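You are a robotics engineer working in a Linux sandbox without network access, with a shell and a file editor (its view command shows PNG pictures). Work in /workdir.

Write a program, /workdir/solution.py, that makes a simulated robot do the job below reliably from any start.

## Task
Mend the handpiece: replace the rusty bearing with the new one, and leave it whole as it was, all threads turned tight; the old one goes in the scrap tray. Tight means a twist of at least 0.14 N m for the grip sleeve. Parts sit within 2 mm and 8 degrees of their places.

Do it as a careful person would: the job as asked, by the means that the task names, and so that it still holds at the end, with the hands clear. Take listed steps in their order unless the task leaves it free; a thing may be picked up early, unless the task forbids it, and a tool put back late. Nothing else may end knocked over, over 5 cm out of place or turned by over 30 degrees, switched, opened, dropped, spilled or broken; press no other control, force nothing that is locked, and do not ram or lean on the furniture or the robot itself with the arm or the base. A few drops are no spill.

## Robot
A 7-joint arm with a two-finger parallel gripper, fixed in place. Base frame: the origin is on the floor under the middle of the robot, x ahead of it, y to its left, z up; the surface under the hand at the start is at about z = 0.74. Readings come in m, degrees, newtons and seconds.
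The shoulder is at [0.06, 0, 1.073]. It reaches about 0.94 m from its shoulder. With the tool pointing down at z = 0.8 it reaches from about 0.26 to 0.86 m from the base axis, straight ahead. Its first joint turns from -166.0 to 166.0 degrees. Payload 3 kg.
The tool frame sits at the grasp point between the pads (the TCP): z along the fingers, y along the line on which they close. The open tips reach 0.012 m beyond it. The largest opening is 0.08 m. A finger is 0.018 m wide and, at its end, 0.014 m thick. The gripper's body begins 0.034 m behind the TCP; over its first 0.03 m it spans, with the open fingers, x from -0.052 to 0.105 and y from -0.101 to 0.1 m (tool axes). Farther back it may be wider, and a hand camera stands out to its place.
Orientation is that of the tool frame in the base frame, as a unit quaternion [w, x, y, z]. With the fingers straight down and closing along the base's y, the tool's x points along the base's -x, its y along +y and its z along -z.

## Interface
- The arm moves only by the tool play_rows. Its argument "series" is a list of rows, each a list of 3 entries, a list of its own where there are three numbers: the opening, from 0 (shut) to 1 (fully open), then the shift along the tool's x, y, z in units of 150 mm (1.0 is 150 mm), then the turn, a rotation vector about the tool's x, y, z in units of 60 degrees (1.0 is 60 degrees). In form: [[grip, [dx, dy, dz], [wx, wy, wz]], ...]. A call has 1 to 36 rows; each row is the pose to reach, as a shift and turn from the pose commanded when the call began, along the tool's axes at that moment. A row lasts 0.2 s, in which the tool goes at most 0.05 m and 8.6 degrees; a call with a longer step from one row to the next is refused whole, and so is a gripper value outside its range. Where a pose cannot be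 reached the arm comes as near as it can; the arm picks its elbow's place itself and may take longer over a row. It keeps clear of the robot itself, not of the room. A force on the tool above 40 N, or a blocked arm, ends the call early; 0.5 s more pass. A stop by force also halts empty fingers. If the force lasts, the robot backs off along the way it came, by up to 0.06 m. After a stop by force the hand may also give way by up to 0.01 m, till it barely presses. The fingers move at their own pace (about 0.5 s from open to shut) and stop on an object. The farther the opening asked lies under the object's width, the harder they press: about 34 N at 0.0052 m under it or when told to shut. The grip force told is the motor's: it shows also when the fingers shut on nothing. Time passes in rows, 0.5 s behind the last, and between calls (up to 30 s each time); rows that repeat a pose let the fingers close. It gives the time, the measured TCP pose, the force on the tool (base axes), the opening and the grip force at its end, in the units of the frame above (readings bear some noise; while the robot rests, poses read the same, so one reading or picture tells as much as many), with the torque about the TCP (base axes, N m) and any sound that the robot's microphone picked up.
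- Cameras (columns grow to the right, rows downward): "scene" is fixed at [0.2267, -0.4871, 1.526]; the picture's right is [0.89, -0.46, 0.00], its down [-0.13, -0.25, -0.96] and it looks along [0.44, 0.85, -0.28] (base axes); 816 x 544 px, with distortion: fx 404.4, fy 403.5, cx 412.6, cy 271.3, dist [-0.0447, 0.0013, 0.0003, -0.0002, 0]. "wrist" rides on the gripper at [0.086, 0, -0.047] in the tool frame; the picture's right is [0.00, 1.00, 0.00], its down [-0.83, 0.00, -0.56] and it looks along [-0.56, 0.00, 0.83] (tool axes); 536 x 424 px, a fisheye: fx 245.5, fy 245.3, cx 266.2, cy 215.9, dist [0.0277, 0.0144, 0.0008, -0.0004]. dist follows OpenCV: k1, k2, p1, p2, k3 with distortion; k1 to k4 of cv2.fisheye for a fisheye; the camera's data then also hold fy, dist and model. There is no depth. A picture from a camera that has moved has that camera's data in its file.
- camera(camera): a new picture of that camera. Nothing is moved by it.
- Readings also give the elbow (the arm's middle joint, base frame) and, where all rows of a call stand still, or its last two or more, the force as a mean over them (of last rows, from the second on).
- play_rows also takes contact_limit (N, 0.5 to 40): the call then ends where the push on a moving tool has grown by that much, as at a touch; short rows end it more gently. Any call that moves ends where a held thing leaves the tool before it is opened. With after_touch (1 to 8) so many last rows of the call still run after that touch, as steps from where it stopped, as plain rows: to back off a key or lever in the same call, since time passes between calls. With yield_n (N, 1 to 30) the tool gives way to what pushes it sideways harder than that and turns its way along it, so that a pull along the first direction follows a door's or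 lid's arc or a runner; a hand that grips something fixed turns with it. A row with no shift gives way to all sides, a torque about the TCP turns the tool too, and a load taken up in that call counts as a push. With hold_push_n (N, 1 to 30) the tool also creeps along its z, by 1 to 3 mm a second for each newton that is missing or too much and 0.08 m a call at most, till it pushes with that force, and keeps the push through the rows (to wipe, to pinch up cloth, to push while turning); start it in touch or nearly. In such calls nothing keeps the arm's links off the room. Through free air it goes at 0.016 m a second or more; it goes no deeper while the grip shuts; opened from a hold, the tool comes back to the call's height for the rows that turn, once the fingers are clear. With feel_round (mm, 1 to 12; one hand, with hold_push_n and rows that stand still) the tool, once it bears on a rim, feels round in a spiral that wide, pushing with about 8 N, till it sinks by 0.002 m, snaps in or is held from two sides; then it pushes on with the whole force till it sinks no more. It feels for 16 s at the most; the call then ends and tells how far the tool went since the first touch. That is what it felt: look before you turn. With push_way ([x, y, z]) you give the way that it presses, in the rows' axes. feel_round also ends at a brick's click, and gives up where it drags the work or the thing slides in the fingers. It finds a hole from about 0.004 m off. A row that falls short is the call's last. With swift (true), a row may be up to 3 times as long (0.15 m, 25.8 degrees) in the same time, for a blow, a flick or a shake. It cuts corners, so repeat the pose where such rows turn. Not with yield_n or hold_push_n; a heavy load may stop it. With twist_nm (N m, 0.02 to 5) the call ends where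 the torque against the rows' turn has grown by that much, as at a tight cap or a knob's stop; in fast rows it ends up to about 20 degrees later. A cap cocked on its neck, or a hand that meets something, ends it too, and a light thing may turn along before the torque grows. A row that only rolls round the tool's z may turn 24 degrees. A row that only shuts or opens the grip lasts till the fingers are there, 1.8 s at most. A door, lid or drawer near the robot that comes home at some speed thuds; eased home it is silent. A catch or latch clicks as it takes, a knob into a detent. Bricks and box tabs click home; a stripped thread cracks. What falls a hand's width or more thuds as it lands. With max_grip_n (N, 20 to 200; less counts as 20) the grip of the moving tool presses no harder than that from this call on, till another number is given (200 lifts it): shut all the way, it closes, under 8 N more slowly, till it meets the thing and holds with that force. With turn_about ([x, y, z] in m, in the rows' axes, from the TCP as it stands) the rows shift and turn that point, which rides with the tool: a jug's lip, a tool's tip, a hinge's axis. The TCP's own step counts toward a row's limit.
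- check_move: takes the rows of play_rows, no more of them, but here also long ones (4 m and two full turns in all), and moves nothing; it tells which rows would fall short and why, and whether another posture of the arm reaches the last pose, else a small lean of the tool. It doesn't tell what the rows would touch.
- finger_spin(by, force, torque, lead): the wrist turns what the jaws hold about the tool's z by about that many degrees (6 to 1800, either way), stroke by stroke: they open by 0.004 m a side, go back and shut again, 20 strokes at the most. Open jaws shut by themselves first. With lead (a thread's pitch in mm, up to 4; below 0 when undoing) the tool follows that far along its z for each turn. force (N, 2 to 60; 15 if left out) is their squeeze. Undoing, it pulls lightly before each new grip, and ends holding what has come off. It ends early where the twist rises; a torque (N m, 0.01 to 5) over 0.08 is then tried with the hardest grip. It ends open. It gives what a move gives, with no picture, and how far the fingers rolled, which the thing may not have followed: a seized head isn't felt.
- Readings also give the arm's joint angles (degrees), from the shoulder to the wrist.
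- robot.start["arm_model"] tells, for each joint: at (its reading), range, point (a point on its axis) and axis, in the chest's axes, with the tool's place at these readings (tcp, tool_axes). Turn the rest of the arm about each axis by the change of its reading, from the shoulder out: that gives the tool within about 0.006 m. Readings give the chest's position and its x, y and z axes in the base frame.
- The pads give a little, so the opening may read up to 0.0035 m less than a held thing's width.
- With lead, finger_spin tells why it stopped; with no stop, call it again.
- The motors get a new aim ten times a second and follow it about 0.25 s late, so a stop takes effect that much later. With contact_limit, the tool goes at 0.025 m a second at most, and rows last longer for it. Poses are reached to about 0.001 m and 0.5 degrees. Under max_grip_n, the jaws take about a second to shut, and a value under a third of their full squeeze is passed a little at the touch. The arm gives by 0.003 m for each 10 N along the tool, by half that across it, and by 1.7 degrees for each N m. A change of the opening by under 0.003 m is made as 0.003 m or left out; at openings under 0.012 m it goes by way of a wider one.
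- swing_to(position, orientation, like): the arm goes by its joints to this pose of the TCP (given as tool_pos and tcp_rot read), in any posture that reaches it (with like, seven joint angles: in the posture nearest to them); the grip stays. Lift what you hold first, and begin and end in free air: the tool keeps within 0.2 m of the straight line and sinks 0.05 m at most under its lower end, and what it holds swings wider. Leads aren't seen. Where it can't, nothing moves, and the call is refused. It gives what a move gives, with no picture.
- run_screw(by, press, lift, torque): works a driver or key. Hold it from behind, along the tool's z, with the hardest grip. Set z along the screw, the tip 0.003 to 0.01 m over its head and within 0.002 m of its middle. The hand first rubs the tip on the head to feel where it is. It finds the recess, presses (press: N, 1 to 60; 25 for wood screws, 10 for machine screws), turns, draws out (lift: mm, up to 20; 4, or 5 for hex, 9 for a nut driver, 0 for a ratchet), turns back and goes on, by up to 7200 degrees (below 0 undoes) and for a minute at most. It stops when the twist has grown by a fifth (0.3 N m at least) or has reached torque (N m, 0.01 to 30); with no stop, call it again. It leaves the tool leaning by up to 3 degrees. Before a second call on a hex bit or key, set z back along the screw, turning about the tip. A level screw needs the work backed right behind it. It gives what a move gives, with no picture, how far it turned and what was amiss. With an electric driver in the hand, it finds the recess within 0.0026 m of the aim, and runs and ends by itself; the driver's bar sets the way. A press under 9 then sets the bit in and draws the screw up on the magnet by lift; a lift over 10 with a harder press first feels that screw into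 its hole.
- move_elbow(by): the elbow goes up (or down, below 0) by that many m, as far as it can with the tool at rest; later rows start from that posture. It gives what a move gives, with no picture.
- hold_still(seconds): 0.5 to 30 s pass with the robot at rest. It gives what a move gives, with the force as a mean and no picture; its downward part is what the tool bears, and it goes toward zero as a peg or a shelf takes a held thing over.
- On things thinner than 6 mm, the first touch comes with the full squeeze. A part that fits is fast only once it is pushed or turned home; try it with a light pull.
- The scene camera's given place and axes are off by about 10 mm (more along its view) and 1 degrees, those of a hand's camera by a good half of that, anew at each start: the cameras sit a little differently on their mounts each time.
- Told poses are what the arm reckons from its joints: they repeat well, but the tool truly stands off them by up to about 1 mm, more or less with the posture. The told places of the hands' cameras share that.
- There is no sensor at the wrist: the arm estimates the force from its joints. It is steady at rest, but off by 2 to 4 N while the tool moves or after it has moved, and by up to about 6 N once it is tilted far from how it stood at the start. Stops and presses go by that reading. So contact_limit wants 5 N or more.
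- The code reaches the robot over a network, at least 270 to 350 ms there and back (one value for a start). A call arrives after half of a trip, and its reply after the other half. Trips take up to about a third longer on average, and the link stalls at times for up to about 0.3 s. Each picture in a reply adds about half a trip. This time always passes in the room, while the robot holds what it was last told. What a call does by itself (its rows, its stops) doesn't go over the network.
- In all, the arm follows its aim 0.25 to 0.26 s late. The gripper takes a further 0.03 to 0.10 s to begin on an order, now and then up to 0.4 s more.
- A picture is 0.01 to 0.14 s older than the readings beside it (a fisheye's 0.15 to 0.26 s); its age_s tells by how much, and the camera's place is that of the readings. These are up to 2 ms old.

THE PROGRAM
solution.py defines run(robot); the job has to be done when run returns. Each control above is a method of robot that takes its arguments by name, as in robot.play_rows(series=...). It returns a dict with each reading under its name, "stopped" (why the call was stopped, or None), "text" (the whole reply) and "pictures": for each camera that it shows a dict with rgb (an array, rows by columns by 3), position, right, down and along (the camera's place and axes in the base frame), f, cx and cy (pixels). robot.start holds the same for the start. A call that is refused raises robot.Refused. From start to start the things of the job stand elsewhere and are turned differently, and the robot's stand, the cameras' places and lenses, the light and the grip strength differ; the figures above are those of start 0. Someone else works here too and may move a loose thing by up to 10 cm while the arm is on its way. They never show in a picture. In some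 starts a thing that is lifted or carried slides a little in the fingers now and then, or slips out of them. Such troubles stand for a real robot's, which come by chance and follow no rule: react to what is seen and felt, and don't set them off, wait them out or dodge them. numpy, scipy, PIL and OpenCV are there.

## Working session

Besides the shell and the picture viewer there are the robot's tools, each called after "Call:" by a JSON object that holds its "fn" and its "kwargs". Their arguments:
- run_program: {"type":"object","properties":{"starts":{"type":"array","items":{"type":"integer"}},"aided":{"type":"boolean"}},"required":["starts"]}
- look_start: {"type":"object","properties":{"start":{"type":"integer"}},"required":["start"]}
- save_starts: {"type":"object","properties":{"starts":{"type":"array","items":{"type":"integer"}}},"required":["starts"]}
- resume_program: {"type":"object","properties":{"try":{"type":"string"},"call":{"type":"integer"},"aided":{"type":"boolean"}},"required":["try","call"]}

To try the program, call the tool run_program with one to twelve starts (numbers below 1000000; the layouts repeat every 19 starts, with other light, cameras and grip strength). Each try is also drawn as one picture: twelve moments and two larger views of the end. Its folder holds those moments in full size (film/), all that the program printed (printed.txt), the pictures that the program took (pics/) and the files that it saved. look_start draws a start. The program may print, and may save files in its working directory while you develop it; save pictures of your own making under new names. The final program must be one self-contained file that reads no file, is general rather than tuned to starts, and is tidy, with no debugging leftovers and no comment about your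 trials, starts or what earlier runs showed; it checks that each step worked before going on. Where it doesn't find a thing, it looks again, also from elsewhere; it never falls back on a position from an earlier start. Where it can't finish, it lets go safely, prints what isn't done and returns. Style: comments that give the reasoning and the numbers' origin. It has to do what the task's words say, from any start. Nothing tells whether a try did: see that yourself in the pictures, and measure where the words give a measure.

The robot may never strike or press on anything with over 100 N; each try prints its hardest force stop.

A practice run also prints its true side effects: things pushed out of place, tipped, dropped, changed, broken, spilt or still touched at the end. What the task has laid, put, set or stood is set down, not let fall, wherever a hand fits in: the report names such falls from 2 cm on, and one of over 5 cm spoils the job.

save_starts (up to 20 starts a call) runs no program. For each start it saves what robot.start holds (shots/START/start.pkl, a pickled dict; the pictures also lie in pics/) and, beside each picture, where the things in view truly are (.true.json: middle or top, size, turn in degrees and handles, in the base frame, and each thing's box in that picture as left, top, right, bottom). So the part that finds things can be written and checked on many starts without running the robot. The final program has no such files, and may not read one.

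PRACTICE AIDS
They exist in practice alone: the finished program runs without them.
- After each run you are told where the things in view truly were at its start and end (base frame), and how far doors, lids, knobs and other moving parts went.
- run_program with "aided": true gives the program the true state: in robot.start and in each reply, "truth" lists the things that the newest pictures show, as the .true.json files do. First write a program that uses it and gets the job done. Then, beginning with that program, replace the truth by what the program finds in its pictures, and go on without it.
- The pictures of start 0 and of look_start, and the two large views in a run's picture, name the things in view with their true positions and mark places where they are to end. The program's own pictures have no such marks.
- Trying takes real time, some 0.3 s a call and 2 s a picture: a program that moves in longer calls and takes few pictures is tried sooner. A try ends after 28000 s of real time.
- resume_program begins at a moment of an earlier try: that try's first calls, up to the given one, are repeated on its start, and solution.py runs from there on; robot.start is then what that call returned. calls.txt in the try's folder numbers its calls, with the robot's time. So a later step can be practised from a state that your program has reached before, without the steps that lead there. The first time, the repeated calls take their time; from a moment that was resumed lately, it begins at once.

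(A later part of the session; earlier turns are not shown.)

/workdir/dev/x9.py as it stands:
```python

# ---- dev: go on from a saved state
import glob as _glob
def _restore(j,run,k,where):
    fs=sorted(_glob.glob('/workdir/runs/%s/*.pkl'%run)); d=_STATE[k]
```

```bash
cd /workdir && cat src/p4_job.py | sed -n 420,900p
```

```text
            for shift, lift in product(shifts, (0, 0.005)):
                point = at(centre, low + lift) + shift * heading(yaw)
                x, _, z = (centre - point) @ axes
                if np.min(np.abs(shifts)) - 0.002 < abs(x) < max(shifts) + 0.001 and z < FINGERTIP:
                    # No wall may be under the open fingers, nor between them.
                    room = min(clearance(point, axes, opening, walls) for opening in (0, most + 0.012))
                    cost = (self.effort(point, yaw, lean, most + 0.012, obstacles, 0.005)
                            + 1000 * max(0, 0.004 - room) + 200 * (abs(x) + lift)
                            + 300 * max(0, z - 0.006) + 6 * along * across)
                    if cost < WORST:
                        yield cost + self.doubt(centre, yaw, lean), yaw, lean, least, most, *point

    def drag(self, part, centre, grip_cost):
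        """Press the shut fingertips on a part and slide it to where a grip costs less; False if
        there is no such way."""
        arm, obstacles, walls = self.arm, self.obstacles(part, centre), self.walls()
        top = 2 * centre - self.floor(centre)

        def pressing(yaw, lean, shift):
            """The cost and the TCP with the fingertips' lowest edge on the part."""
            axes = tool_axes(yaw, lean)
            point = top + shift - axes @ [0.009 * np.sign(lean), 0, FINGERTIP]
            return (self.effort(point, yaw, lean, 0, obstacles, 0.008) + self.doubt(centre, yaw, lean)
                    + 1000 * max(0, 0.002 - clearance(point, axes, 0, walls)), point)

        stances = sorted(product(wrist_yaw(self.home[2] + np.arange(0, 360, 15), centre), LOW_LEANS),
                         key=lambda stance: pressing(*stance, 0)[0])[:8]
        # Where no grip is possible, even a drag that brushes something is worth trying.
        drags, limit = [], min(grip_cost(centre) - 1, 1.5 * WORST)
        for way in heading(np.arange(0, 360, 30)):
            shifts = np.linspace(0, 0.05, 6)[:, None] * way
            # The part may slide along a wall or away from it, but not into it.
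            gaps = np.linalg.norm((centre + shifts[:, None] - walls)[..., :2], axis=-1).min(axis=1)
            cost, stance = min((max(pressing(*stance, shift)[0] for shift in shifts), stance)
                               for stance in stances)
            if cost < limit and gaps.min() > min(gaps[0], part.width / 2) - 0.002:
                then = grip_cost(centre + shifts[-1])
                if then < limit:
                    drags.append((cost + then, *stance, *shifts[-1]))
        if not drags:
            return False
        _, yaw, lean, *shift = min(drags)
        point = pressing(yaw, lean, 0)[1]
        self.misses.append((centre, yaw, lean))
        self.travel(point, yaw, lean, 0)
        arm.to_height(point[2] + 0.015, step=0.005, touch=TOUCH + 2)
        arm.to_height(point[2] - 0.005, step=0.002, touch=TOUCH)
        # The arm gives by 0.3 mm for each newton, so this presses with some 10 N.
        arm.to_height(arm.position[2] - 0.003)
        arm.go(arm.aim + shift, step=0.003, touch=2 * TOUCH)
        arm.to_height(arm.aim[2] + 0.02, step=0.004)
        return True

    def seize(self, part, centre, axis, leans, turns):
        def best(place):
            return min(self.grips(part, place, axis, leans, turns), default=[np.inf])

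        arm, grip = self.arm, best(centre)
        if grip[0] > AWKWARD and self.drag(part, centre, lambda place: best(place)[0]):
            raise Setback("it had to be dragged clear")
        if grip[0] == np.inf:
            raise Setback("the hand cannot get at it")
        _, yaw, lean, least, most, *point = grip
        self.misses.append((centre, yaw, lean))
        self.travel(point, yaw, lean, most + 0.012)
        if not arm.go(point, step=0.004, touch=TOUCH + 2):
            arm.to_height(arm.position[2] + 0.001)
        arm.grip(part._replace(width=least, opening=most + 0.012), most - least)
        self.misses.clear()

    def lay_aside(self, part, spot, yaw, lean):
        """Lay the held part down on the bench."""
        arm = self.arm
        arm.to_height(arm.aim[2] + 0.03, step=0.008)
        self.travel(spot, wrist_yaw(yaw, spot), lean)
        arm.to_height(BENCH + 0.07, step=0.02)
        body, fingers = (depth(boxes, arm.axes) for boxes in np.split(hand_boxes(0), [4])[::-1])
        # The fingers open only a little, so that a round part comes to rest between them.
        opening = arm.now["width"] + 0.006
        with suppress(Setback):     # if it slips now, it is as good as down
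            if not arm.to_height(BENCH + max(body + 0.003, fingers - 0.003), step=0.003, touch=TOUCH):
                arm.to_height(arm.position[2] + 0.001)
        arm.release(opening)
        self.robot.hold_still(seconds=1)
        arm.to_height(BENCH + 0.07, step=0.006)
        self.where[part], self.spots[part] = "aside", spot

    def rescue(self, part):
        """Take a loose part in the hand or, if it cannot be held upright yet, lay it down better."""
        arm, (centre, axis) = self.arm, self.find(part)
        tilt = min(part.tilts, key=lambda rest: abs(rest - np.degrees(np.arccos(axis[2]))))
        any_turn = range(0, 360, 90 if part is POLISHER else 15)
        if part is OLD_BEARING or tilt == 0 or (part is NEW_BEARING and tilt == 180):
            self.seize(part, centre, axis, LEANS, any_turn)
            self.hold(part, centre - waist(part) * UP)
            arm.to_height(arm.aim[2] + 0.03, step=0.008)
        elif self.where[part] == "astray":
            spot = self.free_spot(part)
            self.seize(part, centre, axis, LOW_LEANS, any_turn)
            self.lay_aside(part, spot, arm.yaw + self.facing(part, spot) - bearing_of(axis), arm.lean)
        elif part is not NEW_BEARING and tilt != 180:
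            # A quarter turn of the lean stands it up; the hand cannot lean far either way.
            self.seize(part, centre, axis, (SCOOP_LEAN,), (0,))
            axis = np.sin(np.radians(tilt)) * heading(arm.yaw) + np.cos(np.radians(tilt)) * UP
            self.hold(part, centre - waist(part) * axis, tilt)
            arm.to_height(arm.aim[2] + 0.03, step=0.008)
            self.travel(centre, arm.yaw, SCOOP_LEAN + tilt)
        else:
            # What stands on its head or on its edge is tipped over.
            self.seize(part, centre, axis, (18,), (0, 180))
            self.lay_aside(part, self.spots[part], self.facing(part, self.spots[part]), TIP_LEAN)

    def facing(self, part, spot):
        """The yaw at which the hand can best lean far over at a spot."""
        return self.stance(part, spot + 0.03 * UP, (TIP_LEAN,))[1]


class Repair(Salvage):
    """The steps of the job. Each is checked, and tried again from what is then seen."""

    screwed = True      # the sleeve is on its thread

    def bring(self, part, goals):
        """Move a part to the first of the goals, until it is found at one of them."""
        for _ in range(14):
            try:
                if self.where[part] != "hand":
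                    self.take(part)
                elif goals[0] == "home":
                    self.fit(part)
                elif part is OLD_BEARING:
                    self.scrap(part)
                else:
                    self.park(part)
            except Setback as setback:
                print(f"{part.name}: {setback}")
                if self.where[part] != "hand" or not self.arm.load:
                    self.let_go()
                    self.where[part] = self.whereabouts(part)
            if self.where[part] in goals:
                return
        raise Setback(f"the {part.name} could not be moved")

    def let_go(self):
        """Lay down what is held, and open the fingers."""
        arm = self.arm
        if arm.load:
            part = next(part for part in self.where if part.name == arm.load.name)
            spot = self.free_spot(part)
            _, yaw, lean = self.stance(part, spot + 0.03 * UP, (np.clip(arm.lean, -30, 12),))
            self.lay_aside(part, spot, yaw, lean)
        arm.go(opening=max(arm.opening, OLD_BEARING.opening))

    def whereabouts(self, part):
        self.where[part] = "astray"
        self.over_home(part, (0,))
        if self.is_home(part, self.look()):
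            return "home"
        # A bearing that has fallen into the tray is still to be set down properly.
        seated = part is not OLD_BEARING and self.is_seated(part, self.approach(part, LEANS)[0])
        return "seat" if seated else "astray"

    def shared_lean(self, part):
        """A part stays upright only if it is set down with the lean with which it was picked up."""
        if part is OLD_BEARING:
            return 0
        ends = at(self.home, HOMES[part] + part.hang), self.seat(part) + part.hang * UP
        return min(LEANS, key=lambda lean: sum(self.stance(part, end, (lean,))[0] for end in ends))

    def close_on(self, part, point):
        """Come down around a part that stands at a point, and grip it."""
        arm = self.arm
        if not arm.go(point, step=0.005, touch=TOUCH + 2) and not arm.go(point, step=0.003, touch=TOUCH + 2):
            raise Setback(f"the fingers met something beside the {part.name}")
        arm.grip(part)
        self.hold(part, at(point, arm.position[2] - part.hang))

    def take(self, part):
        {"home": self.take_off, "seat": self.pick_up}.get(self.where[part], self.rescue)(part)

    def take_off(self, part):
        """Take a part off the handpiece."""
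        arm, grip, lean = self.arm, at(self.home, HOMES[part] + part.hang), self.shared_lean(part)
        self.over_home(part, (0,) if part is SLEEVE and self.screwed else (lean,))
        view = self.look()
        if part is POLISHER:
            grip[2] -= min(0, head_sag(view, at(self.home, POLISHER_TOP)))
        elif part is SLEEVE and self.screwed:
            self.unscrew()
        elif not self.is_home(part, view):
            raise Setback("it is not on the handpiece")
        if arm.load and abs(lean) > 1:
            # The sleeve is unscrewed upright, and then gripped anew with the lean.
            arm.go(grip - 0.004 * UP, step=0.003, touch=TOUCH)
            arm.release(part.opening)
            self.over_home(part, (lean,))
        if not arm.load:
            arm.go(grip + 0.015 * UP, step=0.02)
            self.close_on(part, grip)
        # Straight up and slowly, until the part is off the spindle.
        arm.go(at(self.home, SPINDLE_TOP + part.hang + 0.008), step=0.004 if part is POLISHER else 0.008)

    def around_sleeve(self, foot):
        """Centre the open fingers on the fitted sleeve, whose lower end is at that height."""
        self.arm.go(at(self.home, foot + SLEEVE.hang), opening=SLEEVE.opening, step=0.005, touch=TOUCH + 2)

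    def unscrew(self):
        """Turn the sleeve back until a light pull lifts it; ends holding it."""
        arm = self.arm
        arm.go(at(self.home, SPINDLE_TOP), step=0.02)
        self.around_sleeve(COLLAR_TOP)
        # One call manages a little less than the three turns.
        for turn in (950, 250, 250, 250, 400, 400, 950):
            arm.spin(by=-turn, force=60, lead=-1000 * THREAD_PITCH)
            if turn < 950 and arm.try_grip(SLEEVE):
                start = arm.position[2]
                free = arm.to_height(start + 0.008, step=0.002, touch=TOUCH + 2)
                if free and arm.position[2] > start + 0.006:
                    self.screwed = False
                    self.hold(SLEEVE, at(self.home, arm.position[2] - SLEEVE.hang))
                    return
                arm.release(SLEEVE.opening)
            self.around_sleeve(HOMES[SLEEVE])
        raise Setback("it did not come off its thread")

    def pick_up(self, part):
        """Take a part from its seat."""
        arm, name = self.arm, SEATS[part][0]
        if not any(self.is_seated(part, view) for view in self.approach(part, (self.shared_lean(part),))):
            raise Setback(f"it is not on the {name}")
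        foot = self.seat(part)
        self.close_on(part, foot + part.hang * UP)
        arm.to_height(foot[2] + part.hang + 0.012, step=0.003)
        # A part that jams takes the light plate along; then it is set back and gripped anew.
        if not self.track(name, self.look()) and not self.recognise(name, self.look()):
            arm.to_height(foot[2] + part.hang - 0.002, step=0.003, touch=TOUCH)
            arm.release(part.opening)
            raise Setback(f"the {name} came along")
        arm.to_height(foot[2] + part.hang + HOVER, step=0.008)

    def hang(self, part, view):
        """How far below the TCP the held part now ends; it may have slid in the fingers."""
        foot = view.tcp + self.offset * heading(view.yaw) - self.drop * UP
        if part is NEW_BEARING or self.arm.lean > STEEP:
            return self.drop
        if part is POLISHER:
            return self.drop + head_sag(view, foot + POLISHER_LENGTH * UP)
        return self.drop + sleeve_sag(view, foot)

    def measure_tip(self, *views):
        """The polisher can hang crooked by a few degrees, which is millimetres at its tip. Its
        shank is faint against some backgrounds, so only what two pictures agree on is believed."""
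        tips = [np.zeros(3)]
        for view in views:
            head = view.tcp + self.offset * heading(view.yaw)
            head[2] += POLISHER.hang - self.hang(POLISHER, view)
            tips.append(turned(shank_tip(view, head), -view.yaw))
        tip = np.median(tips, axis=0)
        # A drawing on the card behind it can mislead both, so plumb remains the second guess.
        self.tips = [tip, np.zeros(3)] if np.linalg.norm(tip) > 0.0012 else [tip]

    def look_from_above(self):
        self.arm.to_height(max(self.arm.aim[2], TRAVEL), step=0.025)
        return self.look()

    def insert(self, part, foot, mouth, hang, force=TOUCH):
        """Lower the held part until its lower end, which enters at the height of the mouth, is at
        the foot. Where it is blocked, it is tried again a little aside."""
        arm = self.arm
        # How well its height is known; a bearing's slide in the fingers is not measured.
        play = {POLISHER: 0.004, SLEEVE: 0.006}.get(part, 0.010)
        level = mouth + hang + play
        for probe, tip in product(PROBES, self.tips):
            axis = foot + turned([probe[0] / 1000 - self.offset, probe[1] / 1000, 0], arm.yaw)
            entry = axis - turned(tip, arm.yaw)
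            arm.go(at(entry, level), step=0.01)
            # The polisher's tip goes in first; then the hand comes over it and so sets it upright.
            if part is POLISHER and not arm.go(at(entry, mouth + hang - 0.005), step=0.002, touch=TOUCH + 2):
                arm.to_height(level, step=0.005)
                continue
            # A touch may be no more than a chamfer that guides the part, so it is followed up.
            for _ in range(4):
                before = arm.position[2]
                arm.go(at(axis, foot[2] + hang - 0.007), step=0.004, touch=force)
                short = arm.position[2] - foot[2] - hang
                if short < -0.005:
                    arm.to_height(mouth + hang + play, step=0.005)
                    raise Setback("there was nothing under it")
                if short < play:
                    return
                if before - arm.position[2] < 0.001:
                    break
            level = mouth + hang + play if part is POLISHER else arm.position[2] + 0.004
            arm.to_height(level, step=0.005)
        arm.to_height(mouth + hang + play, step=0.005)
        raise Setback("it would not go into its place")

    def park(self, part):
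        """Stand the held polisher or sleeve on the parts board."""
        arm = self.arm
        before = self.look_from_above()
        after, close = self.approach(part, (arm.lean,))
        if part is POLISHER:
            self.measure_tip(before, after)
        foot = self.seat(part)
        self.insert(part, foot, BLOCK_TOP if part is POLISHER else PEG_TOP, self.hang(part, close))
        arm.release(part.opening)
        arm.to_height(foot[2] + part.hang + HOVER + 0.02, step=0.015)
        view = self.look()
        self.track("board", view)
        if not self.is_seated(part, view):
            raise Setback("it did not stay on the board")
        self.where[part] = "seat"

    def scrap(self, part):
        """Lay the held bearing on the tray's floor. It need not stay level."""
        arm = self.arm
        self.approach(part, LEANS)
        foot = self.seat(part)
        arm.go(foot + 0.025 * UP, step=0.02)
        arm.go(foot + (FINGERTIP - 0.006) * UP, step=0.003, touch=TOUCH)
        # Just off the floor, or the opening fingers would drag the tray along.
        arm.to_height(arm.position[2] + 0.0015)
        arm.release(part.opening)
        # So light a part can cling to a pad; then the fingers close on it again.
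        arm.to_height(arm.aim[2] + 0.02, step=0.01)
        if arm.try_grip(part):
            raise Setback("it clung to a finger")
        if not self.is_seated(part, self.look_from_above()):
            raise Setback("it did not stay in the tray")
        self.where[part] = "seat"

    def fit(self, part):
        """Put the held part on the handpiece."""
        arm, foot = self.arm, at(self.home, HOMES[part])
        before = self.look_from_above() if part is POLISHER else None
        self.over_home(part, (arm.lean,))
        after = self.look()
        if part is POLISHER and arm.lean < STEEP:
            self.measure_tip(before, after)
        hang = self.hang(part, after)
        # The polisher has to pass the chuck's catch, which takes up to 20 N.
        self.insert(part, foot, SPINDLE_TOP, hang, 26 if part is POLISHER else TOUCH)
        arm.release(part.opening)
        self.over_home(part, (0,))
        if not self.is_home(part, self.look()):
            raise Setback("it did not stay on the handpiece")
        self.where[part] = "home"

    def run_down(self):
        """Spin the sleeve down its thread; True once it bears on the collar."""
        arm = self.arm
        self.over_home(SLEEVE, (0,))
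        arm.go(at(self.home, SPINDLE_TOP), step=0.02)
        self.around_sleeve(HOMES[SLEEVE])
        self.screwed = True
        for _ in range(4):
            reason = arm.spin(by=1200, force=30, lead=1000 * THREAD_PITCH, torque=TIGHT + 0.08)
            if "twist" in reason and collar_gap(self.look(), self.home) < 0.001:
                return True
            self.around_sleeve(COLLAR_TOP + 0.002)
        return False

    def tighten(self):
        """Screw the sleeve tight. If it misses its thread, it is taken off and put on afresh."""
        arm = self.arm
        for tries_left in (2, 1, 0):
            if self.run_down():
                break
            if not tries_left:
                raise Setback("the grip sleeve did not run down its thread")
            self.bring(SLEEVE, ("hand",))
            self.bring(SLEEVE, ("home",))
        # The arm's torque estimate is off by some 0.1 N m, so a margin is added. The pads hold up
        # to 0.4 N m or more, but that depends on the strength of the grip.
        for margin in (0.2, 0.1, 0.1):
            arm.go(at(self.home, COLLAR_TOP + SLEEVE.hang + 0.001), self.home[2] + 20, 0, SLEEVE.opening)
            arm.grip(SLEEVE)
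            tight = arm.twist(40, TIGHT + margin)
            arm.release(SLEEVE.opening)
            if tight:
                return
        raise Setback("the twist did not rise")

    def press_polisher(self):
        """See that the polisher's head is as low as it was, and press it down if not."""
        arm = self.arm
        for force in (25, 32, 39, None):
            self.over_home(POLISHER, (0,))
            if head_sag(self.look(), at(self.home, POLISHER_TOP)) > -0.0015:
                return
            if force:
                arm.go(at(self.home, TRAVEL), opening=0)
                arm.to_height(POLISHER_TOP + FINGERTIP - 0.012, step=0.003, touch=force)
                arm.to_height(TRAVEL)
        raise Setback("the polisher stands too high")

    def steps(self):
        return (("find the handpiece", self.survey),
                ("pull the polisher", lambda: self.bring(POLISHER, ("seat", "aside"))),
                ("take off the grip sleeve", lambda: self.bring(SLEEVE, ("seat", "aside"))),
                ("scrap the rusty bearing", lambda: self.bring(OLD_BEARING, ("seat",))),
                ("fit the new bearing", lambda: self.bring(NEW_BEARING, ("home",))),
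                ("put on the grip sleeve", lambda: self.bring(SLEEVE, ("home",))),
                ("tighten the grip sleeve", self.tighten),
                ("put in the polisher", lambda: self.bring(POLISHER, ("home",))),
                ("press the polisher home", self.press_polisher))

    def can_skip(self, step):
        """A lost rusty bearing or a slack sleeve need not keep the handpiece in pieces."""
        return not self.arm.load and (step.startswith("scrap") and self.where[OLD_BEARING] == "astray"
                                      or step.startswith("tighten") and self.where[SLEEVE] == "home")

    def withdraw(self):
        try:
            self.let_go()
            self.arm.to_height(max(self.arm.aim[2], BENCH + 0.28))
        except (Setback, self.robot.Refused) as reason:
            print(f"The hand could not be withdrawn: {reason}.")


def run(robot):
    repair, undone = Repair(robot), []
    steps = repair.steps()
    for number, (name, step) in enumerate(steps):
        try:
            step()
        except Exception as reason:     # whatever it is, the hand still has to let go and withdraw
            print(f"Could not {name}: {reason}.")
            if not repair.can_skip(name):
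                undone += [name for name, _ in steps[number:]]
                break
            undone.append(name)
    repair.withdraw()
    print(f"Not done: {'; '.join(undone)}." if undone else "The handpiece is mended.")
```

```bash
cd /workdir && cat src/p3_arm.py; cat dev/build.sh; cat dev/debug.py; cat dev/mk9.py
```

```text
# ------------------------------------------------------------------------------------------ moving

class Arm:
    """Moves the hand by position and stance. Rows count from the pose last commanded, which the
    robot does not tell, so it is kept here."""

    def __init__(self, robot):
        self.robot = robot
        self.now = robot.start
        self.opening = min(self.now["width"], FULL_OPENING)
        self.load = None
        self.trust_reading()

    @property
    def position(self):
        return np.array(self.now["tool_pos"], float)

    def trust_reading(self):
        self.aim, self.axes = self.position, quaternion_axes(self.now["tcp_rot"])
        # The yaw is counted on over whole turns, as the last joint is.
        self.yaw = nearest_turn(bearing_of(self.axes[:, 1]) - 90,
                                radial(self.aim) - self.now["joint angles"][6])
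        self.lean = np.degrees(np.arctan2(self.axes[:, 2] @ heading(self.yaw), -self.axes[2, 2]))

    def check_load(self):
        if self.load and (self.now["width"] < self.load.width / 2
                          or "left the tool" in (self.now["stopped"] or "")):
            part, self.load = self.load, None
            self.trust_reading()
            raise Setback(f"the {part.name} slipped out of the fingers")

    def go(self, position=None, yaw=None, lean=None, opening=None, step=0.04, touch=None, **options):
        """Go straight, by step a row. With touch (N), a contact ends the move and False comes back."""
        first = np.r_[self.aim, self.yaw, self.lean]
        last = np.r_[self.aim if position is None else position,
                     self.yaw if yaw is None else yaw, self.lean if lean is None else lean]
        self.opening = self.opening if opening is None else opening
        count = int(max(np.linalg.norm((last - first)[:3]) / step,
                        np.linalg.norm((last - first)[3:]) / 8)) + 1
        way = [*np.linspace(first, last, count + 1)[1:], last]
        if touch:
            options["contact_limit"] = touch
        # A call takes 36 rows, and its turn has to stay under half a circle.
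        size = 36 if abs(last[3] - first[3]) < 150 else 18
        while way:
            part, way = way[:size], way[size:]
            begin, end = np.r_[self.aim, self.yaw, self.lean], part[-1]
            self.now = self.robot.play_rows(series=[self.row(pose) for pose in part], **options)
            self.check_load()
            if self.now["stopped"]:
                # The command has stopped on the rows' line, level with the hand.
                line = (end - begin)[:3]
                share = np.clip((self.position - begin[:3]) @ line / (line @ line + 1e-12), 0, 1)
                end = begin + share * (end - begin)
            self.aim, self.yaw, self.lean, self.axes = end[:3], end[3], end[4], tool_axes(*end[3:])
            # The arm gives by 0.3 mm for each newton, and may be pressing with up to the limit.
            short = np.linalg.norm(self.position - self.aim) > 0.004 + 0.0005 * (touch or 0)
            if short:
                self.trust_reading()
            if self.now["stopped"] and touch:
                return False
            if self.now["stopped"] or short:
                raise Setback(self.now["stopped"] or "the arm fell short of a pose")
        if not touch:
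            # The hand lands about 0.3 mm off at random; a lasting offset is slowly taken over.
            self.aim = self.aim + 0.2 * (self.position - self.aim)
        return True

    def row(self, pose):
        turn = Rotation.from_matrix(self.axes.T @ tool_axes(*pose[3:])).as_rotvec(degrees=True)
        shift = (pose[:3] - self.aim) @ self.axes
        return [self.opening / FULL_OPENING, (shift / 0.15).tolist(), (turn / 60).tolist()]

    def to_height(self, z, **options):
        return self.go(at(self.aim, z), **options)

    def try_grip(self, part, extra=0):
        """Shut the fingers; they open again unless they have closed on that part's width, or on up
        to an extra width more. The pads give by up to 0.0035."""
        self.go(opening=0, max_grip_n=200)
        if -0.0035 < self.now["width"] - part.width < 0.0035 + extra:
            self.load = part
        else:
            self.release(part.opening)
        return self.load is part

    def grip(self, part, extra=0):
        if not self.try_grip(part, extra):
            raise Setback(f"the fingers did not close on the {part.name}")

    def release(self, opening):
        """Open the fingers, after easing any push under which the hand would spring forward."""
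        if np.linalg.norm(self.position - self.aim) > 0.0015:
            self.go(self.position)
        self.load = None
        self.go(opening=opening)

    def spin(self, **options):
        """Turn what is between the jaws stroke by stroke; gives the reason why that ended."""
        self.now = self.robot.finger_spin(**options)
        self.trust_reading()
        self.opening = 0 if self.now["gripper_force"] > 5 else self.now["width"]
        return self.now["stopped"] or ""

    def twist(self, by, torque):
        """Turn the held part clockwise, slowly so that the stop is prompt. True if that much
        torque has ended the turn."""
        rows = [[0, [0, 0, 0], [0, 0, turn / 60]] for turn in range(2, by + 1, 2)]
        self.now = self.robot.play_rows(series=rows, twist_nm=torque)
        self.trust_reading()
        return "torque" in (self.now["stopped"] or "")


def wrist_yaw(yaw, point):
    """A yaw, give or take whole turns. The middle of the last joint's range is 45 degrees left of
    the radial; from 164 degrees off that middle on, the elbow has to swing out."""
    return nearest_turn(yaw, radial(point) + 45)


def wrist_reach(position, axes):
    """How far from the shoulder the wrist has to be; the arm is at full stretch at 0.719. The last
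    joints' axes cross 0.207 behind the TCP and 0.088 to the shoulder's side (the arm model)."""
    flange = position - 0.207 * axes[:, 2]
    inward = SHOULDER - flange
    inward -= (inward @ axes[:, 2]) * axes[:, 2]
    return np.linalg.norm(flange + 0.088 * inward / np.linalg.norm(inward) - SHOULDER)


def depth(boxes, axes):
    """How far the lowest corner of some boxes of the hand is under the TCP."""
    return -np.minimum(boxes[:, 0] * axes[2], boxes[:, 1] * axes[2]).sum(axis=1).min()


def clearance(position, axes, opening, obstacles):
    """The least distance of the hand from the obstacles' points, and of its body from the bench."""
    boxes = hand_boxes(opening)
    lowest = position[2] - depth(boxes[4:], axes)
    local = (obstacles - position) @ axes
    outside = np.maximum(boxes[:, None, 0] - local, local - boxes[:, None, 1])
    gaps = np.linalg.norm(np.maximum(outside, 0), axis=2) + np.minimum(outside.max(axis=2), 0)
    return gaps.min(initial=lowest - BENCH)


def post(centre, radius, bottom, top):
    """Points on an upright cylinder."""
    heights = np.linspace(bottom, top, int((top - bottom) / 0.008) + 2)
    return np.vstack([at(centre, 0) + circle(radius, z, 12) for z in heights])


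#!/bin/bash
# usage: build.sh [extra files appended]
cd /workdir; cat src/p[0-9]_*.py "$@" > solution.py; python3 -m pyflakes solution.py 2>/dev/null; python3 -c "import ast;ast.parse(open('solution.py').read())"; wc -l solution.py


# ---- development logging only
import pickle as _pk, sys as _sys, traceback as _tb
_LOG=open('log.txt','w'); _K=[0]
def _log(*a): print(*a,file=_LOG,flush=True)
def _who():
    f=_sys._getframe(2); n=[]
    while f:
        if f.f_code.co_name not in('<genexpr>','<lambda>','run','_plain_run','go','look','to_height','call','<module>','wrapped') and 'self' in f.f_locals: n.append(f.f_code.co_name)
        f=f.f_back
    return '/'.join(n[::-1][-3:])
class _Robot:
    def __init__(s,r): s.r=r; s.start=r.start; s.Refused=r.Refused; s.job=None
    def __getattr__(s,name):
        def call(**kw):
            out=getattr(s.r,name)(**kw); w=_who()
            if name=='camera':
                s.truth=out.get('truth'); j=s.job; tag='%03d_%s'%(_K[0],w.replace('/','-')); _K[0]+=1
                _pk.dump(dict(pic=out['pictures']['wrist'],reading={k:v for k,v in j.arm.now.items() if k not in('pictures','truth')},truth=out.get('truth'),mount=j.mount,home=j.home,poses=dict(j.poses),card=j.card),open(tag+'.pkl','wb'))
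                _log('   pic',tag,[(t['name'][:6],t.get('centre'),t.get('tilt')) for t in out.get('truth') or [] if j.arm.load and j.arm.load.name in t['name']] or '')
            elif name!='check_move':
                R=quaternion_axes(out['tcp_rot'])
                _log('%6.1f'%out['t'],w,name[:4],np.round(out['tool_pos'],4).tolist(),'y%.0f l%.0f'%(bearing_of(R[:,1])-90,np.degrees(np.arcsin(np.hypot(*R[:2,2])))),'F',out['ft_force'],'T',out['ft_torque'][2],'w',out['width'],out['gripper_force'],'J3 %.0f'%out['joint angles'][2],kw.get('contact_limit',''),(out['stopped'] or '').replace('the force on the tool changed by as much as was asked','touch').replace('stopped in ','')[:60],[x for x in out['text'].split('\n') if x.startswith(('heard','fingers rolled'))] or '')
            return out
        return call
def _trace(owner,name,fmt=lambda r:r):
    f=owner[name] if isinstance(owner,dict) else getattr(owner,name)
    def wrapped(*a,**k):
        r=f(*a,**k)
        with np.printoptions(precision=4,suppress=True): _log('     >',name,[getattr(x,'name',x) for x in a if isinstance(x,(str,Part))],fmt(r))
        return r
    if isinstance(owner,dict): owner[name]=wrapped
    else: setattr(owner,name,wrapped)
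for _n in('head_sag','sleeve_sag','shank_tip','collar_gap','find_card','identify'): _trace(globals(),_n)
for _n in('shared_lean','is_home','is_seated','whereabouts'): _trace(Repair,_n)
_tr=Workplace.track
def _track(self,name,view):
    old=self.poses[name].copy(); r=_tr(self,name,view)
    if not r or distance(old,self.poses[name])>0.0015: _log('     > track',name,r,np.round(old,4),np.round(locate(view,LOOSE[name],old)[0],4),round(locate(view,LOOSE[name],old)[1],2))
    return r
Workplace.track=_track
_st=Workplace.stance
def _stance(self,part,point,leans):
    r=_st(self,part,point,leans)
    if _sys._getframe(1).f_code.co_name!='<genexpr>': _log('     > stance',part.name,np.round(point,4),np.round(r,2))
    return r
Workplace.stance=_stance
_init=Workplace.__init__
def _init2(self,robot): _init(self,robot); robot.job=self
Workplace.__init__=_init2
_plain_run=run
def run(robot):
    r=_Robot(robot)
    try: _plain_run(r)
    except Exception: print(_tb.format_exc()[-1500:])
    _log('mount',np.round(r.job.mount*1e3,1),'home',r.job.home,r.job.poses)
# mk9.py run pic part -> dev/x9.py (restores the state of that run at that picture) ; prints the call number
import sys,glob,pickle,base64,zlib,re,cv2,numpy as np
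run,k,part=sys.argv[1],int(sys.argv[2]),sys.argv[3]
fs=sorted(glob.glob(f'/workdir/runs/{run}/*.pkl')); L=lambda f:pickle.load(open(f,'rb'))
d=L(fs[k]); first=[]
for f in fs[:6]:
    e=L(f); p=dict(e['pic']); p['rgb']=cv2.imencode('.jpg',np.asarray(p['rgb']),[1,97])[1].tobytes(); first.append((p,e['reading']))
S=dict(mount=d['mount'].tolist(),home=d['home'].tolist(),poses={n:p.tolist() for n,p in L(fs[6])['poses'].items()} if len(sys.argv)>5 else {n:p.tolist() for n,p in d['poses'].items()},card=d['card'].tolist(),first=first)
open('/workdir/dev/x9.py','w').write(f'''
import base64 as _b, zlib as _z
_ST=_pk.loads(_z.decompress(_b.b64decode("{base64.b64encode(zlib.compress(pickle.dumps(S))).decode()}")))
_trace(globals(),'fit_part',lambda r:(round(float(r[0]),2),r[1],'tilt',round(np.degrees(np.arccos(r[2][2]))),'az',round(bearing_of(r[2]))))
_insp=Salvage.inspect
def _insp2(self,part,near):
    r=_insp(self,part,near); print('  truth',[(t['centre'],t['tilt']) for t in getattr(self.robot,'truth',None) or [] if part.name in t['name']]); return r
Salvage.inspect=_insp2
def _plain_run(robot):
    j=Repair(robot); j.mount=np.array(_ST['mount']); j.home=np.array(_ST['home']); j.card=np.array(_ST['card']); j.poses={{n:np.array(p) for n,p in _ST['poses'].items()}}
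    for p,r in _ST['first']:
        p['rgb']=cv2.imdecode(np.frombuffer(p['rgb'],np.uint8),1); j.first_views.append(View(dict(pictures=dict(wrist=p)),r,j.mount))
    j.where=dict(zip((POLISHER,SLEEVE,OLD_BEARING,NEW_BEARING),"{sys.argv[4]}".split(',')))
    part={part}
    for _ in range(4):
        try:
            j.take(part); print('now',j.where[part]); break
        except Setback as e:
            print(e); j.let_go()
    j.look()
''')
cams=[l for l in open(f'/workdir/runs/{run}/calls.txt') if 'camera' in l]; print(fs[k],cams[k])
```

```bash
cd /workdir && cat src/p1_head.py; cat src/p2_vision.py | sed -n 1,330p
```

```text
"""Mend the handpiece: change its rusty bearing for the new one.

The polisher is pulled and the grip sleeve unscrewed, and both are parked on the parts board. The
rusty bearing goes to the scrap tray and the new one onto the spindle; then sleeve and polisher go
back. Everything is found with the wrist camera, whose mount is first calibrated on the handpiece.
A part that slips from the fingers is looked for, picked up again and set upright.

Lengths are in m and angles in degrees. A pose on the bench is (x, y, yaw). A stance of the hand is
(yaw, lean): the camera looks along the yaw, and the lean swings the fingertips that way.
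"""
from collections import namedtuple
from contextlib import suppress
from itertools import product

import cv2
import numpy as np
from scipy.optimize import least_squares
from scipy.spatial.transform import Rotation

UP = np.array([0.0, 0.0, 1.0])

# The robot, the bench and the job, as the task describes them.
BENCH = 0.74
SHOULDER = np.array([0.06, 0.0, 1.073])
FULL_OPENING = 0.08
FINGERTIP = 0.012
TIGHT = 0.14    # N m

# The parts, measured in calibrated pictures and by touch. Heights are those of the whole handpiece.
COLLAR_TOP = BENCH + 0.085      # the sleeve's lower rim screws down onto it
BEARING_SEAT = BENCH + 0.118
SPINDLE_TOP = BENCH + 0.146
POLISHER_TOP = BENCH + 0.1688
PLATE_TOP = BENCH + 0.010       # of the parts board and of the bearing holder
BLOCK_TOP = BENCH + 0.026       # the board's block, with a hole for the polisher's shank
PEG_TOP = BENCH + 0.028         # the board's peg for the sleeve; the holder's pins are as high
PIN_SEAT = BENCH + 0.022        # the new bearing rests here on its pin
TRAY_FLOOR = BENCH + 0.004
TRAY_RIM = BENCH + 0.022
HOLE_AT, PEG_AT, PIN_AT = 0.028, -0.026, -0.024     # along the plates, from their middles
HEAD_RADIUS, HEAD_HEIGHT, POLISHER_LENGTH = 0.0096, 0.0073, 0.0348
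SLEEVE_RADIUS, SLEEVE_LENGTH = 0.0135, 0.057
BEARING_RADIUS, BEARING_HEIGHT = 0.0085, 0.0065
THREAD_PITCH, THREAD_TURNS = 0.001, 3
CARD_WIDTH, CARD_LENGTH, CARD_LEAN = 0.42, 0.297, 26    # an A3 card that leans back

# A part: the width that the jaws read on it, the opening with which they pass it, and how far the
# TCP is above its lower end in the usual hold. Its shape is one or two turned pieces, each a list
# of (height, radius). Left to itself, it rests with its axis at one of the tilts.
Part = namedtuple("Part", "name width opening hang colour shape tilts")
HEAD_FOOT = POLISHER_LENGTH - HEAD_HEIGHT
POLISHER = Part("polisher", 0.0185, 0.034, HEAD_FOOT + HEAD_HEIGHT / 2, "green",
                (((0, 0.0015), (HEAD_FOOT - 0.002, 0.0015)),
                 ((HEAD_FOOT, HEAD_RADIUS), (POLISHER_LENGTH, HEAD_RADIUS))), (74, 90, 180))
# Held any lower, the sleeve would bring the palm down on the spindle.
SLEEVE = Part("grip sleeve", 0.0255, 0.042, 0.0315, "steel",
              (((0, 0.0127), (0.017, SLEEVE_RADIUS), (0.032, 0.0129), (0.042, 0.011),
                (SLEEVE_LENGTH, 0.0073)),), (0, 96))
RING = (((0, BEARING_RADIUS), (BEARING_HEIGHT, BEARING_RADIUS)),)
# The old bearing is held near the fingertips, so that it can be set down on the tray's floor.
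OLD_BEARING = Part("rusty bearing", 0.016, 0.030, 0.011, "rust", RING, (0, 90, 180))
NEW_BEARING = Part("new bearing", 0.016, 0.032, 0.004, "steel", RING, (0, 90, 180))


class Setback(Exception):
    """A step did not come off; it may be tried again after a fresh look."""


def waist(part):
    """The height of the middle of a part's thickest piece."""
    return (part.shape[-1][0][0] + part.shape[-1][-1][0]) / 2


def unit(vectors):
    return vectors / (np.linalg.norm(vectors, axis=-1, keepdims=True) + 1e-12)


def heading(yaw):
    angle = np.radians(yaw)
    return np.stack([np.cos(angle), np.sin(angle), 0 * angle], axis=-1)


def bearing_of(way):
    return np.degrees(np.arctan2(way[1], way[0]))


def radial(point):
    """The yaw that points from the shoulder to a point."""
    return bearing_of(point[:2] - SHOULDER[:2])


def nearest_turn(yaw, wanted, period=360):
    return wanted + (yaw - wanted + period / 2) % period - period / 2


def at(point, z):
    return np.array([point[0], point[1], z], float)


def distance(a, b):
    """Distance on the bench, whatever the heights."""
    return np.hypot(a[0] - b[0], a[1] - b[1])


def turned(vectors, yaw):
    return np.asarray(vectors, float) @ np.array([heading(yaw), heading(yaw + 90), UP])


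def placed(points, pose):
    """Points of a thing, given in its own axes, in the base frame."""
    return turned(points, pose[2]) + at(pose, 0)


def tool_axes(yaw, lean):
    upright = np.column_stack([-heading(yaw), heading(yaw + 90), -UP])
    return upright @ Rotation.from_euler("y", -lean, degrees=True).as_matrix()


def quaternion_axes(q):
    return Rotation.from_quat([*q[1:], q[0]]).as_matrix()


def hand_boxes(opening):
    """The hand as boxes (low corner, high corner) in tool axes; the four of the fingers first."""
    h = opening / 2
    return np.array([
        [[-0.009, h, -0.010], [0.009, h + 0.014, FINGERTIP]],
        [[-0.009, -h - 0.014, -0.010], [0.009, -h, FINGERTIP]],
        [[-0.011, h, -0.034], [0.011, h + 0.027, -0.010]],
        [[-0.011, -h - 0.027, -0.034], [0.011, -h, -0.010]],
        [[-0.052, -0.101, -0.130], [0.052, 0.101, -0.034]],     # body
        [[0.052, -0.025, -0.110], [0.105, 0.025, -0.034]],      # camera
        [[-0.060, -0.060, -0.300], [0.060, 0.060, -0.130]]])    # wrist


# ------------------------------------------------------------------------------------------ seeing

# Light and colour cast vary, so all colours are taken relative to the bench's green, (1, 1, 1).
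# Then a white plate is about (1.4, 1.3, 1.7), the stand (0.4, 0.6, 1.1), the tray (1.3, 0.2, 0.4),
# the polisher (0.15, 0.7, 0.5) and rust (0.6, 0.3, 0.2). Ratios hold in the hand's shadow, too.
COLOURS = {
    "bench": lambda r, g, b: (abs(r - g) < 0.12 * g) & (abs(b - g) < 0.12 * g),
    "white": lambda r, g, b: ((b > 1.12 * g) & (abs(r - g) < 0.2 * g) & (g > 0.7)
                              | (r > 1.25) & (g > 1.2) & (b > 1.35)),       # overexposed
    "blue": lambda r, g, b: (b > 1.8 * r) & (b > 1.4 * g) & (b > 0.25),
    "red": lambda r, g, b: (r > 2.6 * g) & (b > 1.1 * g) & (r > 0.3),
    "green": lambda r, g, b: (g > 1.9 * r) & (g > 1.05 * b) & (g > 0.12),
    "rust": lambda r, g, b: (r > 1.3 * g) & (b < 1.0 * g) & (r > 0.15),
    "steel": lambda r, g, b: (b > 1.1 * g) & (r > 0.8 * g) & (r < 1.25 * g),
}
# Mixes of the channels in which a thing of that colour is brighter than what lies around it.
SHADES = {"white": (0.25, 0.25, 0.5), "dark": (-0.25, -0.25, -0.5), "green": (-1, 1, 0),
          "blue": (-1, 0, 1), "red": (1, -1, 0)}


def sample(image, pixels):
    flat = np.asarray(pixels, np.float32).reshape(-1, pixels.shape[-2], 2)
    values = cv2.remap(image, flat, None, cv2.INTER_LINEAR, borderMode=cv2.BORDER_REPLICATE)
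    return values.reshape(pixels.shape[:-1] + image.shape[2:])


def contrast(a, b, gain):
    """How unlike two colours are, from 0 to 1. Hue counts most, as shadows only dim."""
    ratio = np.log((a + 0.05) / (b + 0.05))
    light = ratio.mean(axis=-1, keepdims=True)
    return np.tanh(gain * (abs(light[..., 0]) / 0.8 + abs(ratio - light).sum(axis=-1) / 0.5))


def bench_colour(rgb):
    """Under any colour cast the bench is the greenest large surface; it fills a third or more of
    a picture, and its greenness is about 0.13 above that of grey things."""
    pixels = cv2.blur(rgb, (5, 5))[::4, ::4].reshape(-1, 3) + 1
    pixels = pixels[pixels[:, 1] > 30]
    greenness = np.log(pixels) @ [-0.5, 1, -0.5]
    return np.median(pixels[abs(greenness - np.percentile(greenness, 85)) < 0.05], axis=0)


class View:
    """A picture of the wrist camera. The mount is the camera's shift and turn (in radians) from
    the place that the robot tells, in the camera's axes."""

    def __init__(self, reply, reading, mount):
        picture = reply["pictures"]["wrist"]
        told_axes = np.transpose([picture["right"], picture["down"], picture["along"]])
        self.told = np.array(picture["position"]), Rotation.from_matrix(told_axes).as_matrix()
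        self.focal = np.array([picture["f"], picture["fy"]])
        self.centre = np.array([picture["cx"], picture["cy"]])
        self.lens = [*picture["dist"][::-1], 1]
        self.tcp = np.array(reading["tool_pos"])
        self.tool = quaternion_axes(reading["tcp_rot"])
        self.yaw, self.opening = bearing_of(self.tool[:, 1]) - 90, reading["width"]
        self.earlier = None     # a view from the same place, to compare with
        self.remount(mount)
        rgb = np.asarray(picture["rgb"], np.float32)
        self.rgb = rgb / bench_colour(rgb)
        self.smooth = cv2.GaussianBlur(self.rgb, (0, 0), 0.8)

    def remount(self, mount):
        position, axes = self.told
        self.eye = position + axes @ mount[:3]
        self.axes = axes @ Rotation.from_rotvec(mount[3:6]).as_matrix()

    def project(self, points):
        q = (points - self.eye) @ self.axes
        radius = np.hypot(q[..., 0], q[..., 1]) + 1e-12
        angle = np.arctan2(radius, q[..., 2])
        bent = angle * np.polyval(self.lens, angle ** 2)
        return q[..., :2] * (bent / radius)[..., None] * self.focal + self.centre

    def sees(self, points):
        """Which points lie in the picture's lit circle and not behind the fingers or the palm."""
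        pixels = self.project(points)
        size = np.array(self.rgb.shape[1::-1])
        seen = np.all((pixels > 4) & (pixels < size - 5), axis=-1)
        seen &= np.linalg.norm(pixels - self.centre, axis=-1) < 1.1 * self.focal[0]
        eye, way = (self.eye - self.tcp) @ self.tool, (points - self.eye) @ self.tool + 1e-9
        seen &= way[..., 2] > -0.2 * way[..., 0]
        for box in hand_boxes(self.opening)[:4]:
            ends = (box - eye) / way[..., None, :]
            enters, leaves = ends.min(-2).max(-1), ends.max(-2).min(-1)
            seen &= (enters > leaves) | (enters > 1)
        return seen

    def shade(self, name, smooth=False):
        rgb = self.smooth if smooth else self.rgb
        mix = rgb @ np.array(SHADES[name], np.float32)
        # The tray's walls and floor are lit very differently; only their redness is the same.
        return mix / (rgb[..., 0] + 0.3) if name == "red" else mix

    def colours(self, points):
        return sample(self.smooth, self.project(points))

    def shows(self, colour, points):
        """Which of the points have that colour."""
        return COLOURS[colour](*np.moveaxis(self.colours(points), -1, 0))

    def novelty(self, points):
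        """How much the points differ from the earlier view, or else from bare bench."""
        colours = self.colours(points)
        before = self.earlier.colours(points) if self.earlier else np.clip(colours[..., 1:2], 0.6, 1.2)
        return contrast(colours, before, 2) ** 2

    def dark_spot(self, point, radius, rim):
        """By what share a level disc is darker than a circle around it."""
        light = self.shade("white")
        inner = sample(light, self.project(point + circle(radius / 2, 0))).mean()
        return 1 - inner / np.percentile(sample(light, self.project(point + circle(rim, 0))), 25)


def circle(radius, z, count=36):
    return radius * heading(np.arange(count) * 360 / count) + z * UP


def bench_grid(centre, reach, z, pitch):
    steps = np.arange(-reach, reach + pitch / 2, pitch)
    x, y = np.meshgrid(centre[0] + steps, centre[1] + steps)
    return np.stack([x, y, np.full_like(x, z)], axis=-1)


# The outline of a thing's top, in its own axes. If its side has the top's colour, the edge that
# faces the camera is seen at the foot instead. Round things have no half size and no yaw. The
# tolerance, in pixels, is wider for rounded or slanted walls.
Outline = namedtuple("Outline", "shade points normals foot half tolerance")
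# Pixels of a view at which points of an outline were found; usable are all that could be seen.
Edges = namedtuple("Edges", "view points pixels normals usable found")


def box_outline(shade, half, z, corner, foot=None, tolerance=1):
    points, normals = [], []
    for axis, sign in ((0, 1), (0, -1), (1, 1), (1, -1)):
        normal, along, length = sign * np.eye(3)[axis], np.eye(3)[1 - axis], half[1 - axis]
        for t in np.linspace(corner - length, length - corner, int(length / 0.002)):
            points.append(half[axis] * normal + t * along + z * UP)
            normals.append(normal)
    return Outline(shade, np.array(points), np.array(normals), foot, half, tolerance)


def round_outline(shade, radius, z, foot=None):
    return Outline(shade, circle(radius, z), circle(1, 0), foot, None, 1)


def head_outline(top):
    return round_outline("green", HEAD_RADIUS, top, foot=top - HEAD_HEIGHT)


STAND = box_outline("blue", (0.036, 0.048), BENCH + 0.007, corner=0.010, tolerance=1.5)
LOOSE = {"board": box_outline("white", (0.055, 0.028), PLATE_TOP, corner=0.004),
         "holder": box_outline("white", (0.048, 0.028), PLATE_TOP, corner=0.004),
         "tray": box_outline("red", (0.0545, 0.039), TRAY_RIM, corner=0.010, foot=TRAY_FLOOR,
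                             tolerance=2.5)}


def silhouette(view, outline, pose):
    """The outline as this view has it: its points, their pixels and the normals in the picture."""
    points, normals = outline.points.copy(), turned(outline.normals, pose[2])
    if outline.foot is not None:
        points[np.sum(normals * (view.eye - placed(points, pose)), axis=1) > 0, 2] = outline.foot
    world = placed(points, pose)
    pixels = view.project(world)
    along = view.project(world + 1e-4 * np.cross(UP, normals)) - pixels
    across = along[:, ::-1] * [-1, 1] / np.linalg.norm(along, axis=1, keepdims=True)
    outward = np.sum(across * (view.project(world + 1e-4 * normals) - pixels), axis=1)
    return points, pixels, across * np.sign(outward)[:, None]


def find_edges(view, outline, pose, slack=0):
    """Find an outline's edges to a fraction of a pixel. It may lie up to slack pixels off."""
    points, pixels, normals = silhouette(view, outline, pose)
    usable = view.sees(placed(points, pose))
    if slack:
        smooth = view.shade(outline.shade, smooth=True)
        shifts = np.mgrid[-slack:slack + 1, -slack:slack + 1].reshape(2, -1).T[:, None]
        fall = (sample(smooth, pixels + shifts - 1.5 * normals)
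                - sample(smooth, pixels + shifts + 1.5 * normals))
        # Clipped, so that many fair edges count for more than a few glaring ones.
        pixels = pixels + shifts[np.argmax((np.clip(fall, -0.1, 0.2) + 0.05 * fall) @ usable)]
    # The steepest fall of the shade within 2.5 px, by a Gaussian's derivative of 1 px.
    image, offsets = view.shade(outline.shade), np.arange(-22, 23) / 4
    line = pixels[:, None] + offsets[:, None] * normals[:, None]
    along = (normals[:, ::-1] * [-1, 1])[:, None]
    profile = sum(sample(image, line + side * along) for side in (-1, 0, 1)) / 3
    x = np.arange(-12, 13) / 4
    kernel = x * np.exp(-x * x / 2)
    fall = -cv2.filter2D(profile, -1, kernel[None] / kernel[13:].sum())[:, 12:-12]
    peak = np.clip(fall.argmax(axis=1), 1, fall.shape[1] - 2)
    before, top, after = (fall[np.arange(len(peak)), peak + k] for k in (-1, 0, 1))
    found = usable & (top >= before) & (top >= after) & (top > 0.06)
    offset = offsets[12 + peak] + (before - after) / np.minimum(before - 2 * top + after, -1e-9) / 8
    return Edges(view, points, pixels + np.where(found, offset, 0)[:, None] * normals, normals,
                 usable, found)


def misfit(edges, pose):
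    """How far, in pixels, the outline at a pose lies outside the edges that were found."""
    off = edges.view.project(placed(edges.points, pose)) - edges.pixels
    return np.sum(off * edges.normals, axis=1) * edges.found


def support(edges, outline, pose):
    """The share of the outline that is borne out. Ends and sides count apart, as the sides alone
    also fit a thing that was pushed along them."""
    good = edges.found & (abs(misfit(edges, pose)) < outline.tolerance)
    ends = abs(outline.normals[:, 0]) > 0.7
    return min(good[part].sum() / max(edges.usable[part].sum(), part.sum() / 2)
               for part in (ends, ~ends))


def locate(view, outline, pose, slack=3):
    """Fit an outline near a pose; gives the better pose and its support."""
    pose, free = np.array(pose, float), 3 if outline.half else 2
    for play in (slack, 0, 0):
        edges = find_edges(view, outline, pose, play)
        if edges.found.sum() < 10:
            return pose, 0.0
        pose[:free] = least_squares(lambda x: misfit(edges, [*x, pose[2]]), pose[:free],
                                    loss="soft_l1" if play else "cauchy", f_scale=0.4 * outline.tolerance,
                                    x_scale=[0.001, 0.001, 1][:free]).x
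    return pose, support(edges, outline, pose)


def search(view, outline, centre, reach):
    """Rough poses, best first, at which a rectangle of the outline's colour and size stands out."""
    pitch = 0.0025
    grid = bench_grid(centre, reach + 0.06, outline.points[0, 2], pitch)
    seen = view.sees(grid)
    inside = seen & view.shows(outline.shade, grid)
    inside &= np.linalg.norm(grid[..., :2] - SHOULDER[:2], axis=-1) < 0.92    # in the arm's reach
    # The card shows pictures of the stand, but only the real one has the bench around it.
    outside = seen & ~view.shows("bench", grid) if outline is STAND else inside

    def share(mask, kernel):
        total, count = (cv2.filter2D(np.float32(m), -1, np.float32(kernel / kernel.sum()),
                                     borderType=cv2.BORDER_CONSTANT) for m in (mask, seen))
        return total / np.maximum(count, 0.6)

    yaws, scores = np.arange(0, 180, 5), []
    for yaw in yaws:
        local = turned(bench_grid((0, 0), 0.08, 0, pitch), -yaw)
        out = np.max(abs(local[..., :2]) - outline.half, axis=-1)
        scores.append(share(inside, out < 0) - share(outside, (out > 0.002) & (out < 0.012)))
    best, poses = np.max(scores, axis=0), []
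    while best.max() > 0.3 and len(poses) < 5:
        row, column = np.unravel_index(best.argmax(), best.shape)
        point = grid[row, column]
        poses.append(at(point, yaws[np.argmax([score[row, column] for score in scores])]))
        best[np.linalg.norm(grid - point, axis=-1) < 0.045] = 0
    return poses


def identify(view, name, centre, reach):
    """The pose of a loose thing that is in full view somewhere in reach of a point, or None."""
    outline, fits = LOOSE[name], []
    # Board and holder differ only by 14 mm in length. So each must fit better than the other does,
    # be that centred on it or flush with either end.
    rival = {"board": "holder", "holder": "board"}.get(name)
    for rough in search(view, outline, centre, reach):
        pose, share = locate(view, outline, rough, slack=5)
        if share > 0.6 and view.sees(placed(outline.points, pose)).mean() > 0.85:
            if rival:
                share -= max(locate(view, LOOSE[rival], pose + shift * heading(pose[2]), 0)[1]
                             for shift in (-0.007, 0, 0.007))
            fits.append((share, *pose))
    return np.array(max(fits)[1:]) if fits and max(fits)[0] > 0.1 else None


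def adjust(sightings, mount, poses, loss):
    """Fit the camera's mount and the things' poses together to edges from several views.
    A sighting is (name, outline, edges)."""
    names, views = list(poses), {edges.view for _, _, edges in sightings}
    start = np.concatenate([mount, *poses.values()])
    # The task gives the mount to about 6 mm and 0.6 degrees. A round thing keeps its yaw.
    has_yaw = {name for name, outline, _ in sightings if outline.half}
    doubt = np.concatenate([[0.006] * 3, [0.01] * 3,
                            *([0.05, 0.05, 20 if name in has_yaw else 1e-3] for name in names)])

    def residuals(x):
        for view in views:
            view.remount(x[:6])
        pose = dict(zip(names, x[6:].reshape(-1, 3)))
        prior = (x - np.r_[np.zeros(6), start[6:]]) / doubt
        return np.concatenate([misfit(edges, pose[name]) for name, _, edges in sightings] + [prior])

    x = least_squares(residuals, start, loss=loss, f_scale=0.4, x_scale=doubt).x
    residuals(x)
    return x[:6], dict(zip(names, x[6:].reshape(-1, 3)))


def find_card(view, stand):
    """The pose of the middle of the instruction card's lower edge (yaw: into the card), or None.
    That edge is the long line behind the stand at which the bench turns into white."""
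    pitch = 0.005
    local = np.stack(np.broadcast_arrays(np.arange(0.04, 0.5, pitch)[:, None],
                                         np.arange(-0.45, 0.45, pitch), BENCH), axis=-1)
    best, pose = 25, None
    for yaw in stand[2] + np.arange(-30, 31, 2):
        grid = placed(local, at(stand, yaw))
        white, bench = view.shows("white", grid) & view.sees(grid), view.shows("bench", grid)
        edge = ~white[:-20] & white[2:-18] & ~bench[12:-8] & ~bench[20:]
        counts = cv2.boxFilter(np.float32(edge), -1, (round(CARD_WIDTH / pitch), 1),
                               normalize=False, borderType=cv2.BORDER_CONSTANT)
        if counts.max() > best:
            best, row = counts.max(), counts.max(axis=1).argmax()
            pose = at(grid[row + 1, counts[row] == best].mean(axis=0), yaw)
    return pose


def head_sag(view, top):
    """How far the top of the polisher's head is below a point."""
    outline, drops = head_outline(top[2]), np.arange(-0.016, 0.016, 0.0002)
    front = abs(outline.normals @ view.tool[:, 1]) < 0.6      # the rest may be behind the pads
    image = view.shade("green", smooth=True)
    points, _, normals = silhouette(view, outline, at(top, 0))
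    pixels = view.project(points + at(top, 0) - drops[:, None, None] * UP)
    fall = sample(image, pixels - normals) - sample(image, pixels + normals)
    return drops[fall[:, front].mean(axis=1).argmax()]


def sleeve_sag(view, foot):
    """How far the sleeve's lower end is below a point, by the edges that its two rims make."""
    facing = heading(bearing_of(view.eye - foot) + np.arange(-40, 41, 10))
    rims = foot + np.vstack([0.0125 * facing, SLEEVE_LENGTH * UP - 0.0075 * facing])
    drops = np.arange(-0.005, 0.018, 0.0002)
    above, below = (view.colours(rims - (drops + half)[:, None, None] * UP) for half in (-0.0008, 0.0008))
    return drops[np.sqrt(abs(above - below).sum(axis=-1)).mean(axis=1).argmax()]
```

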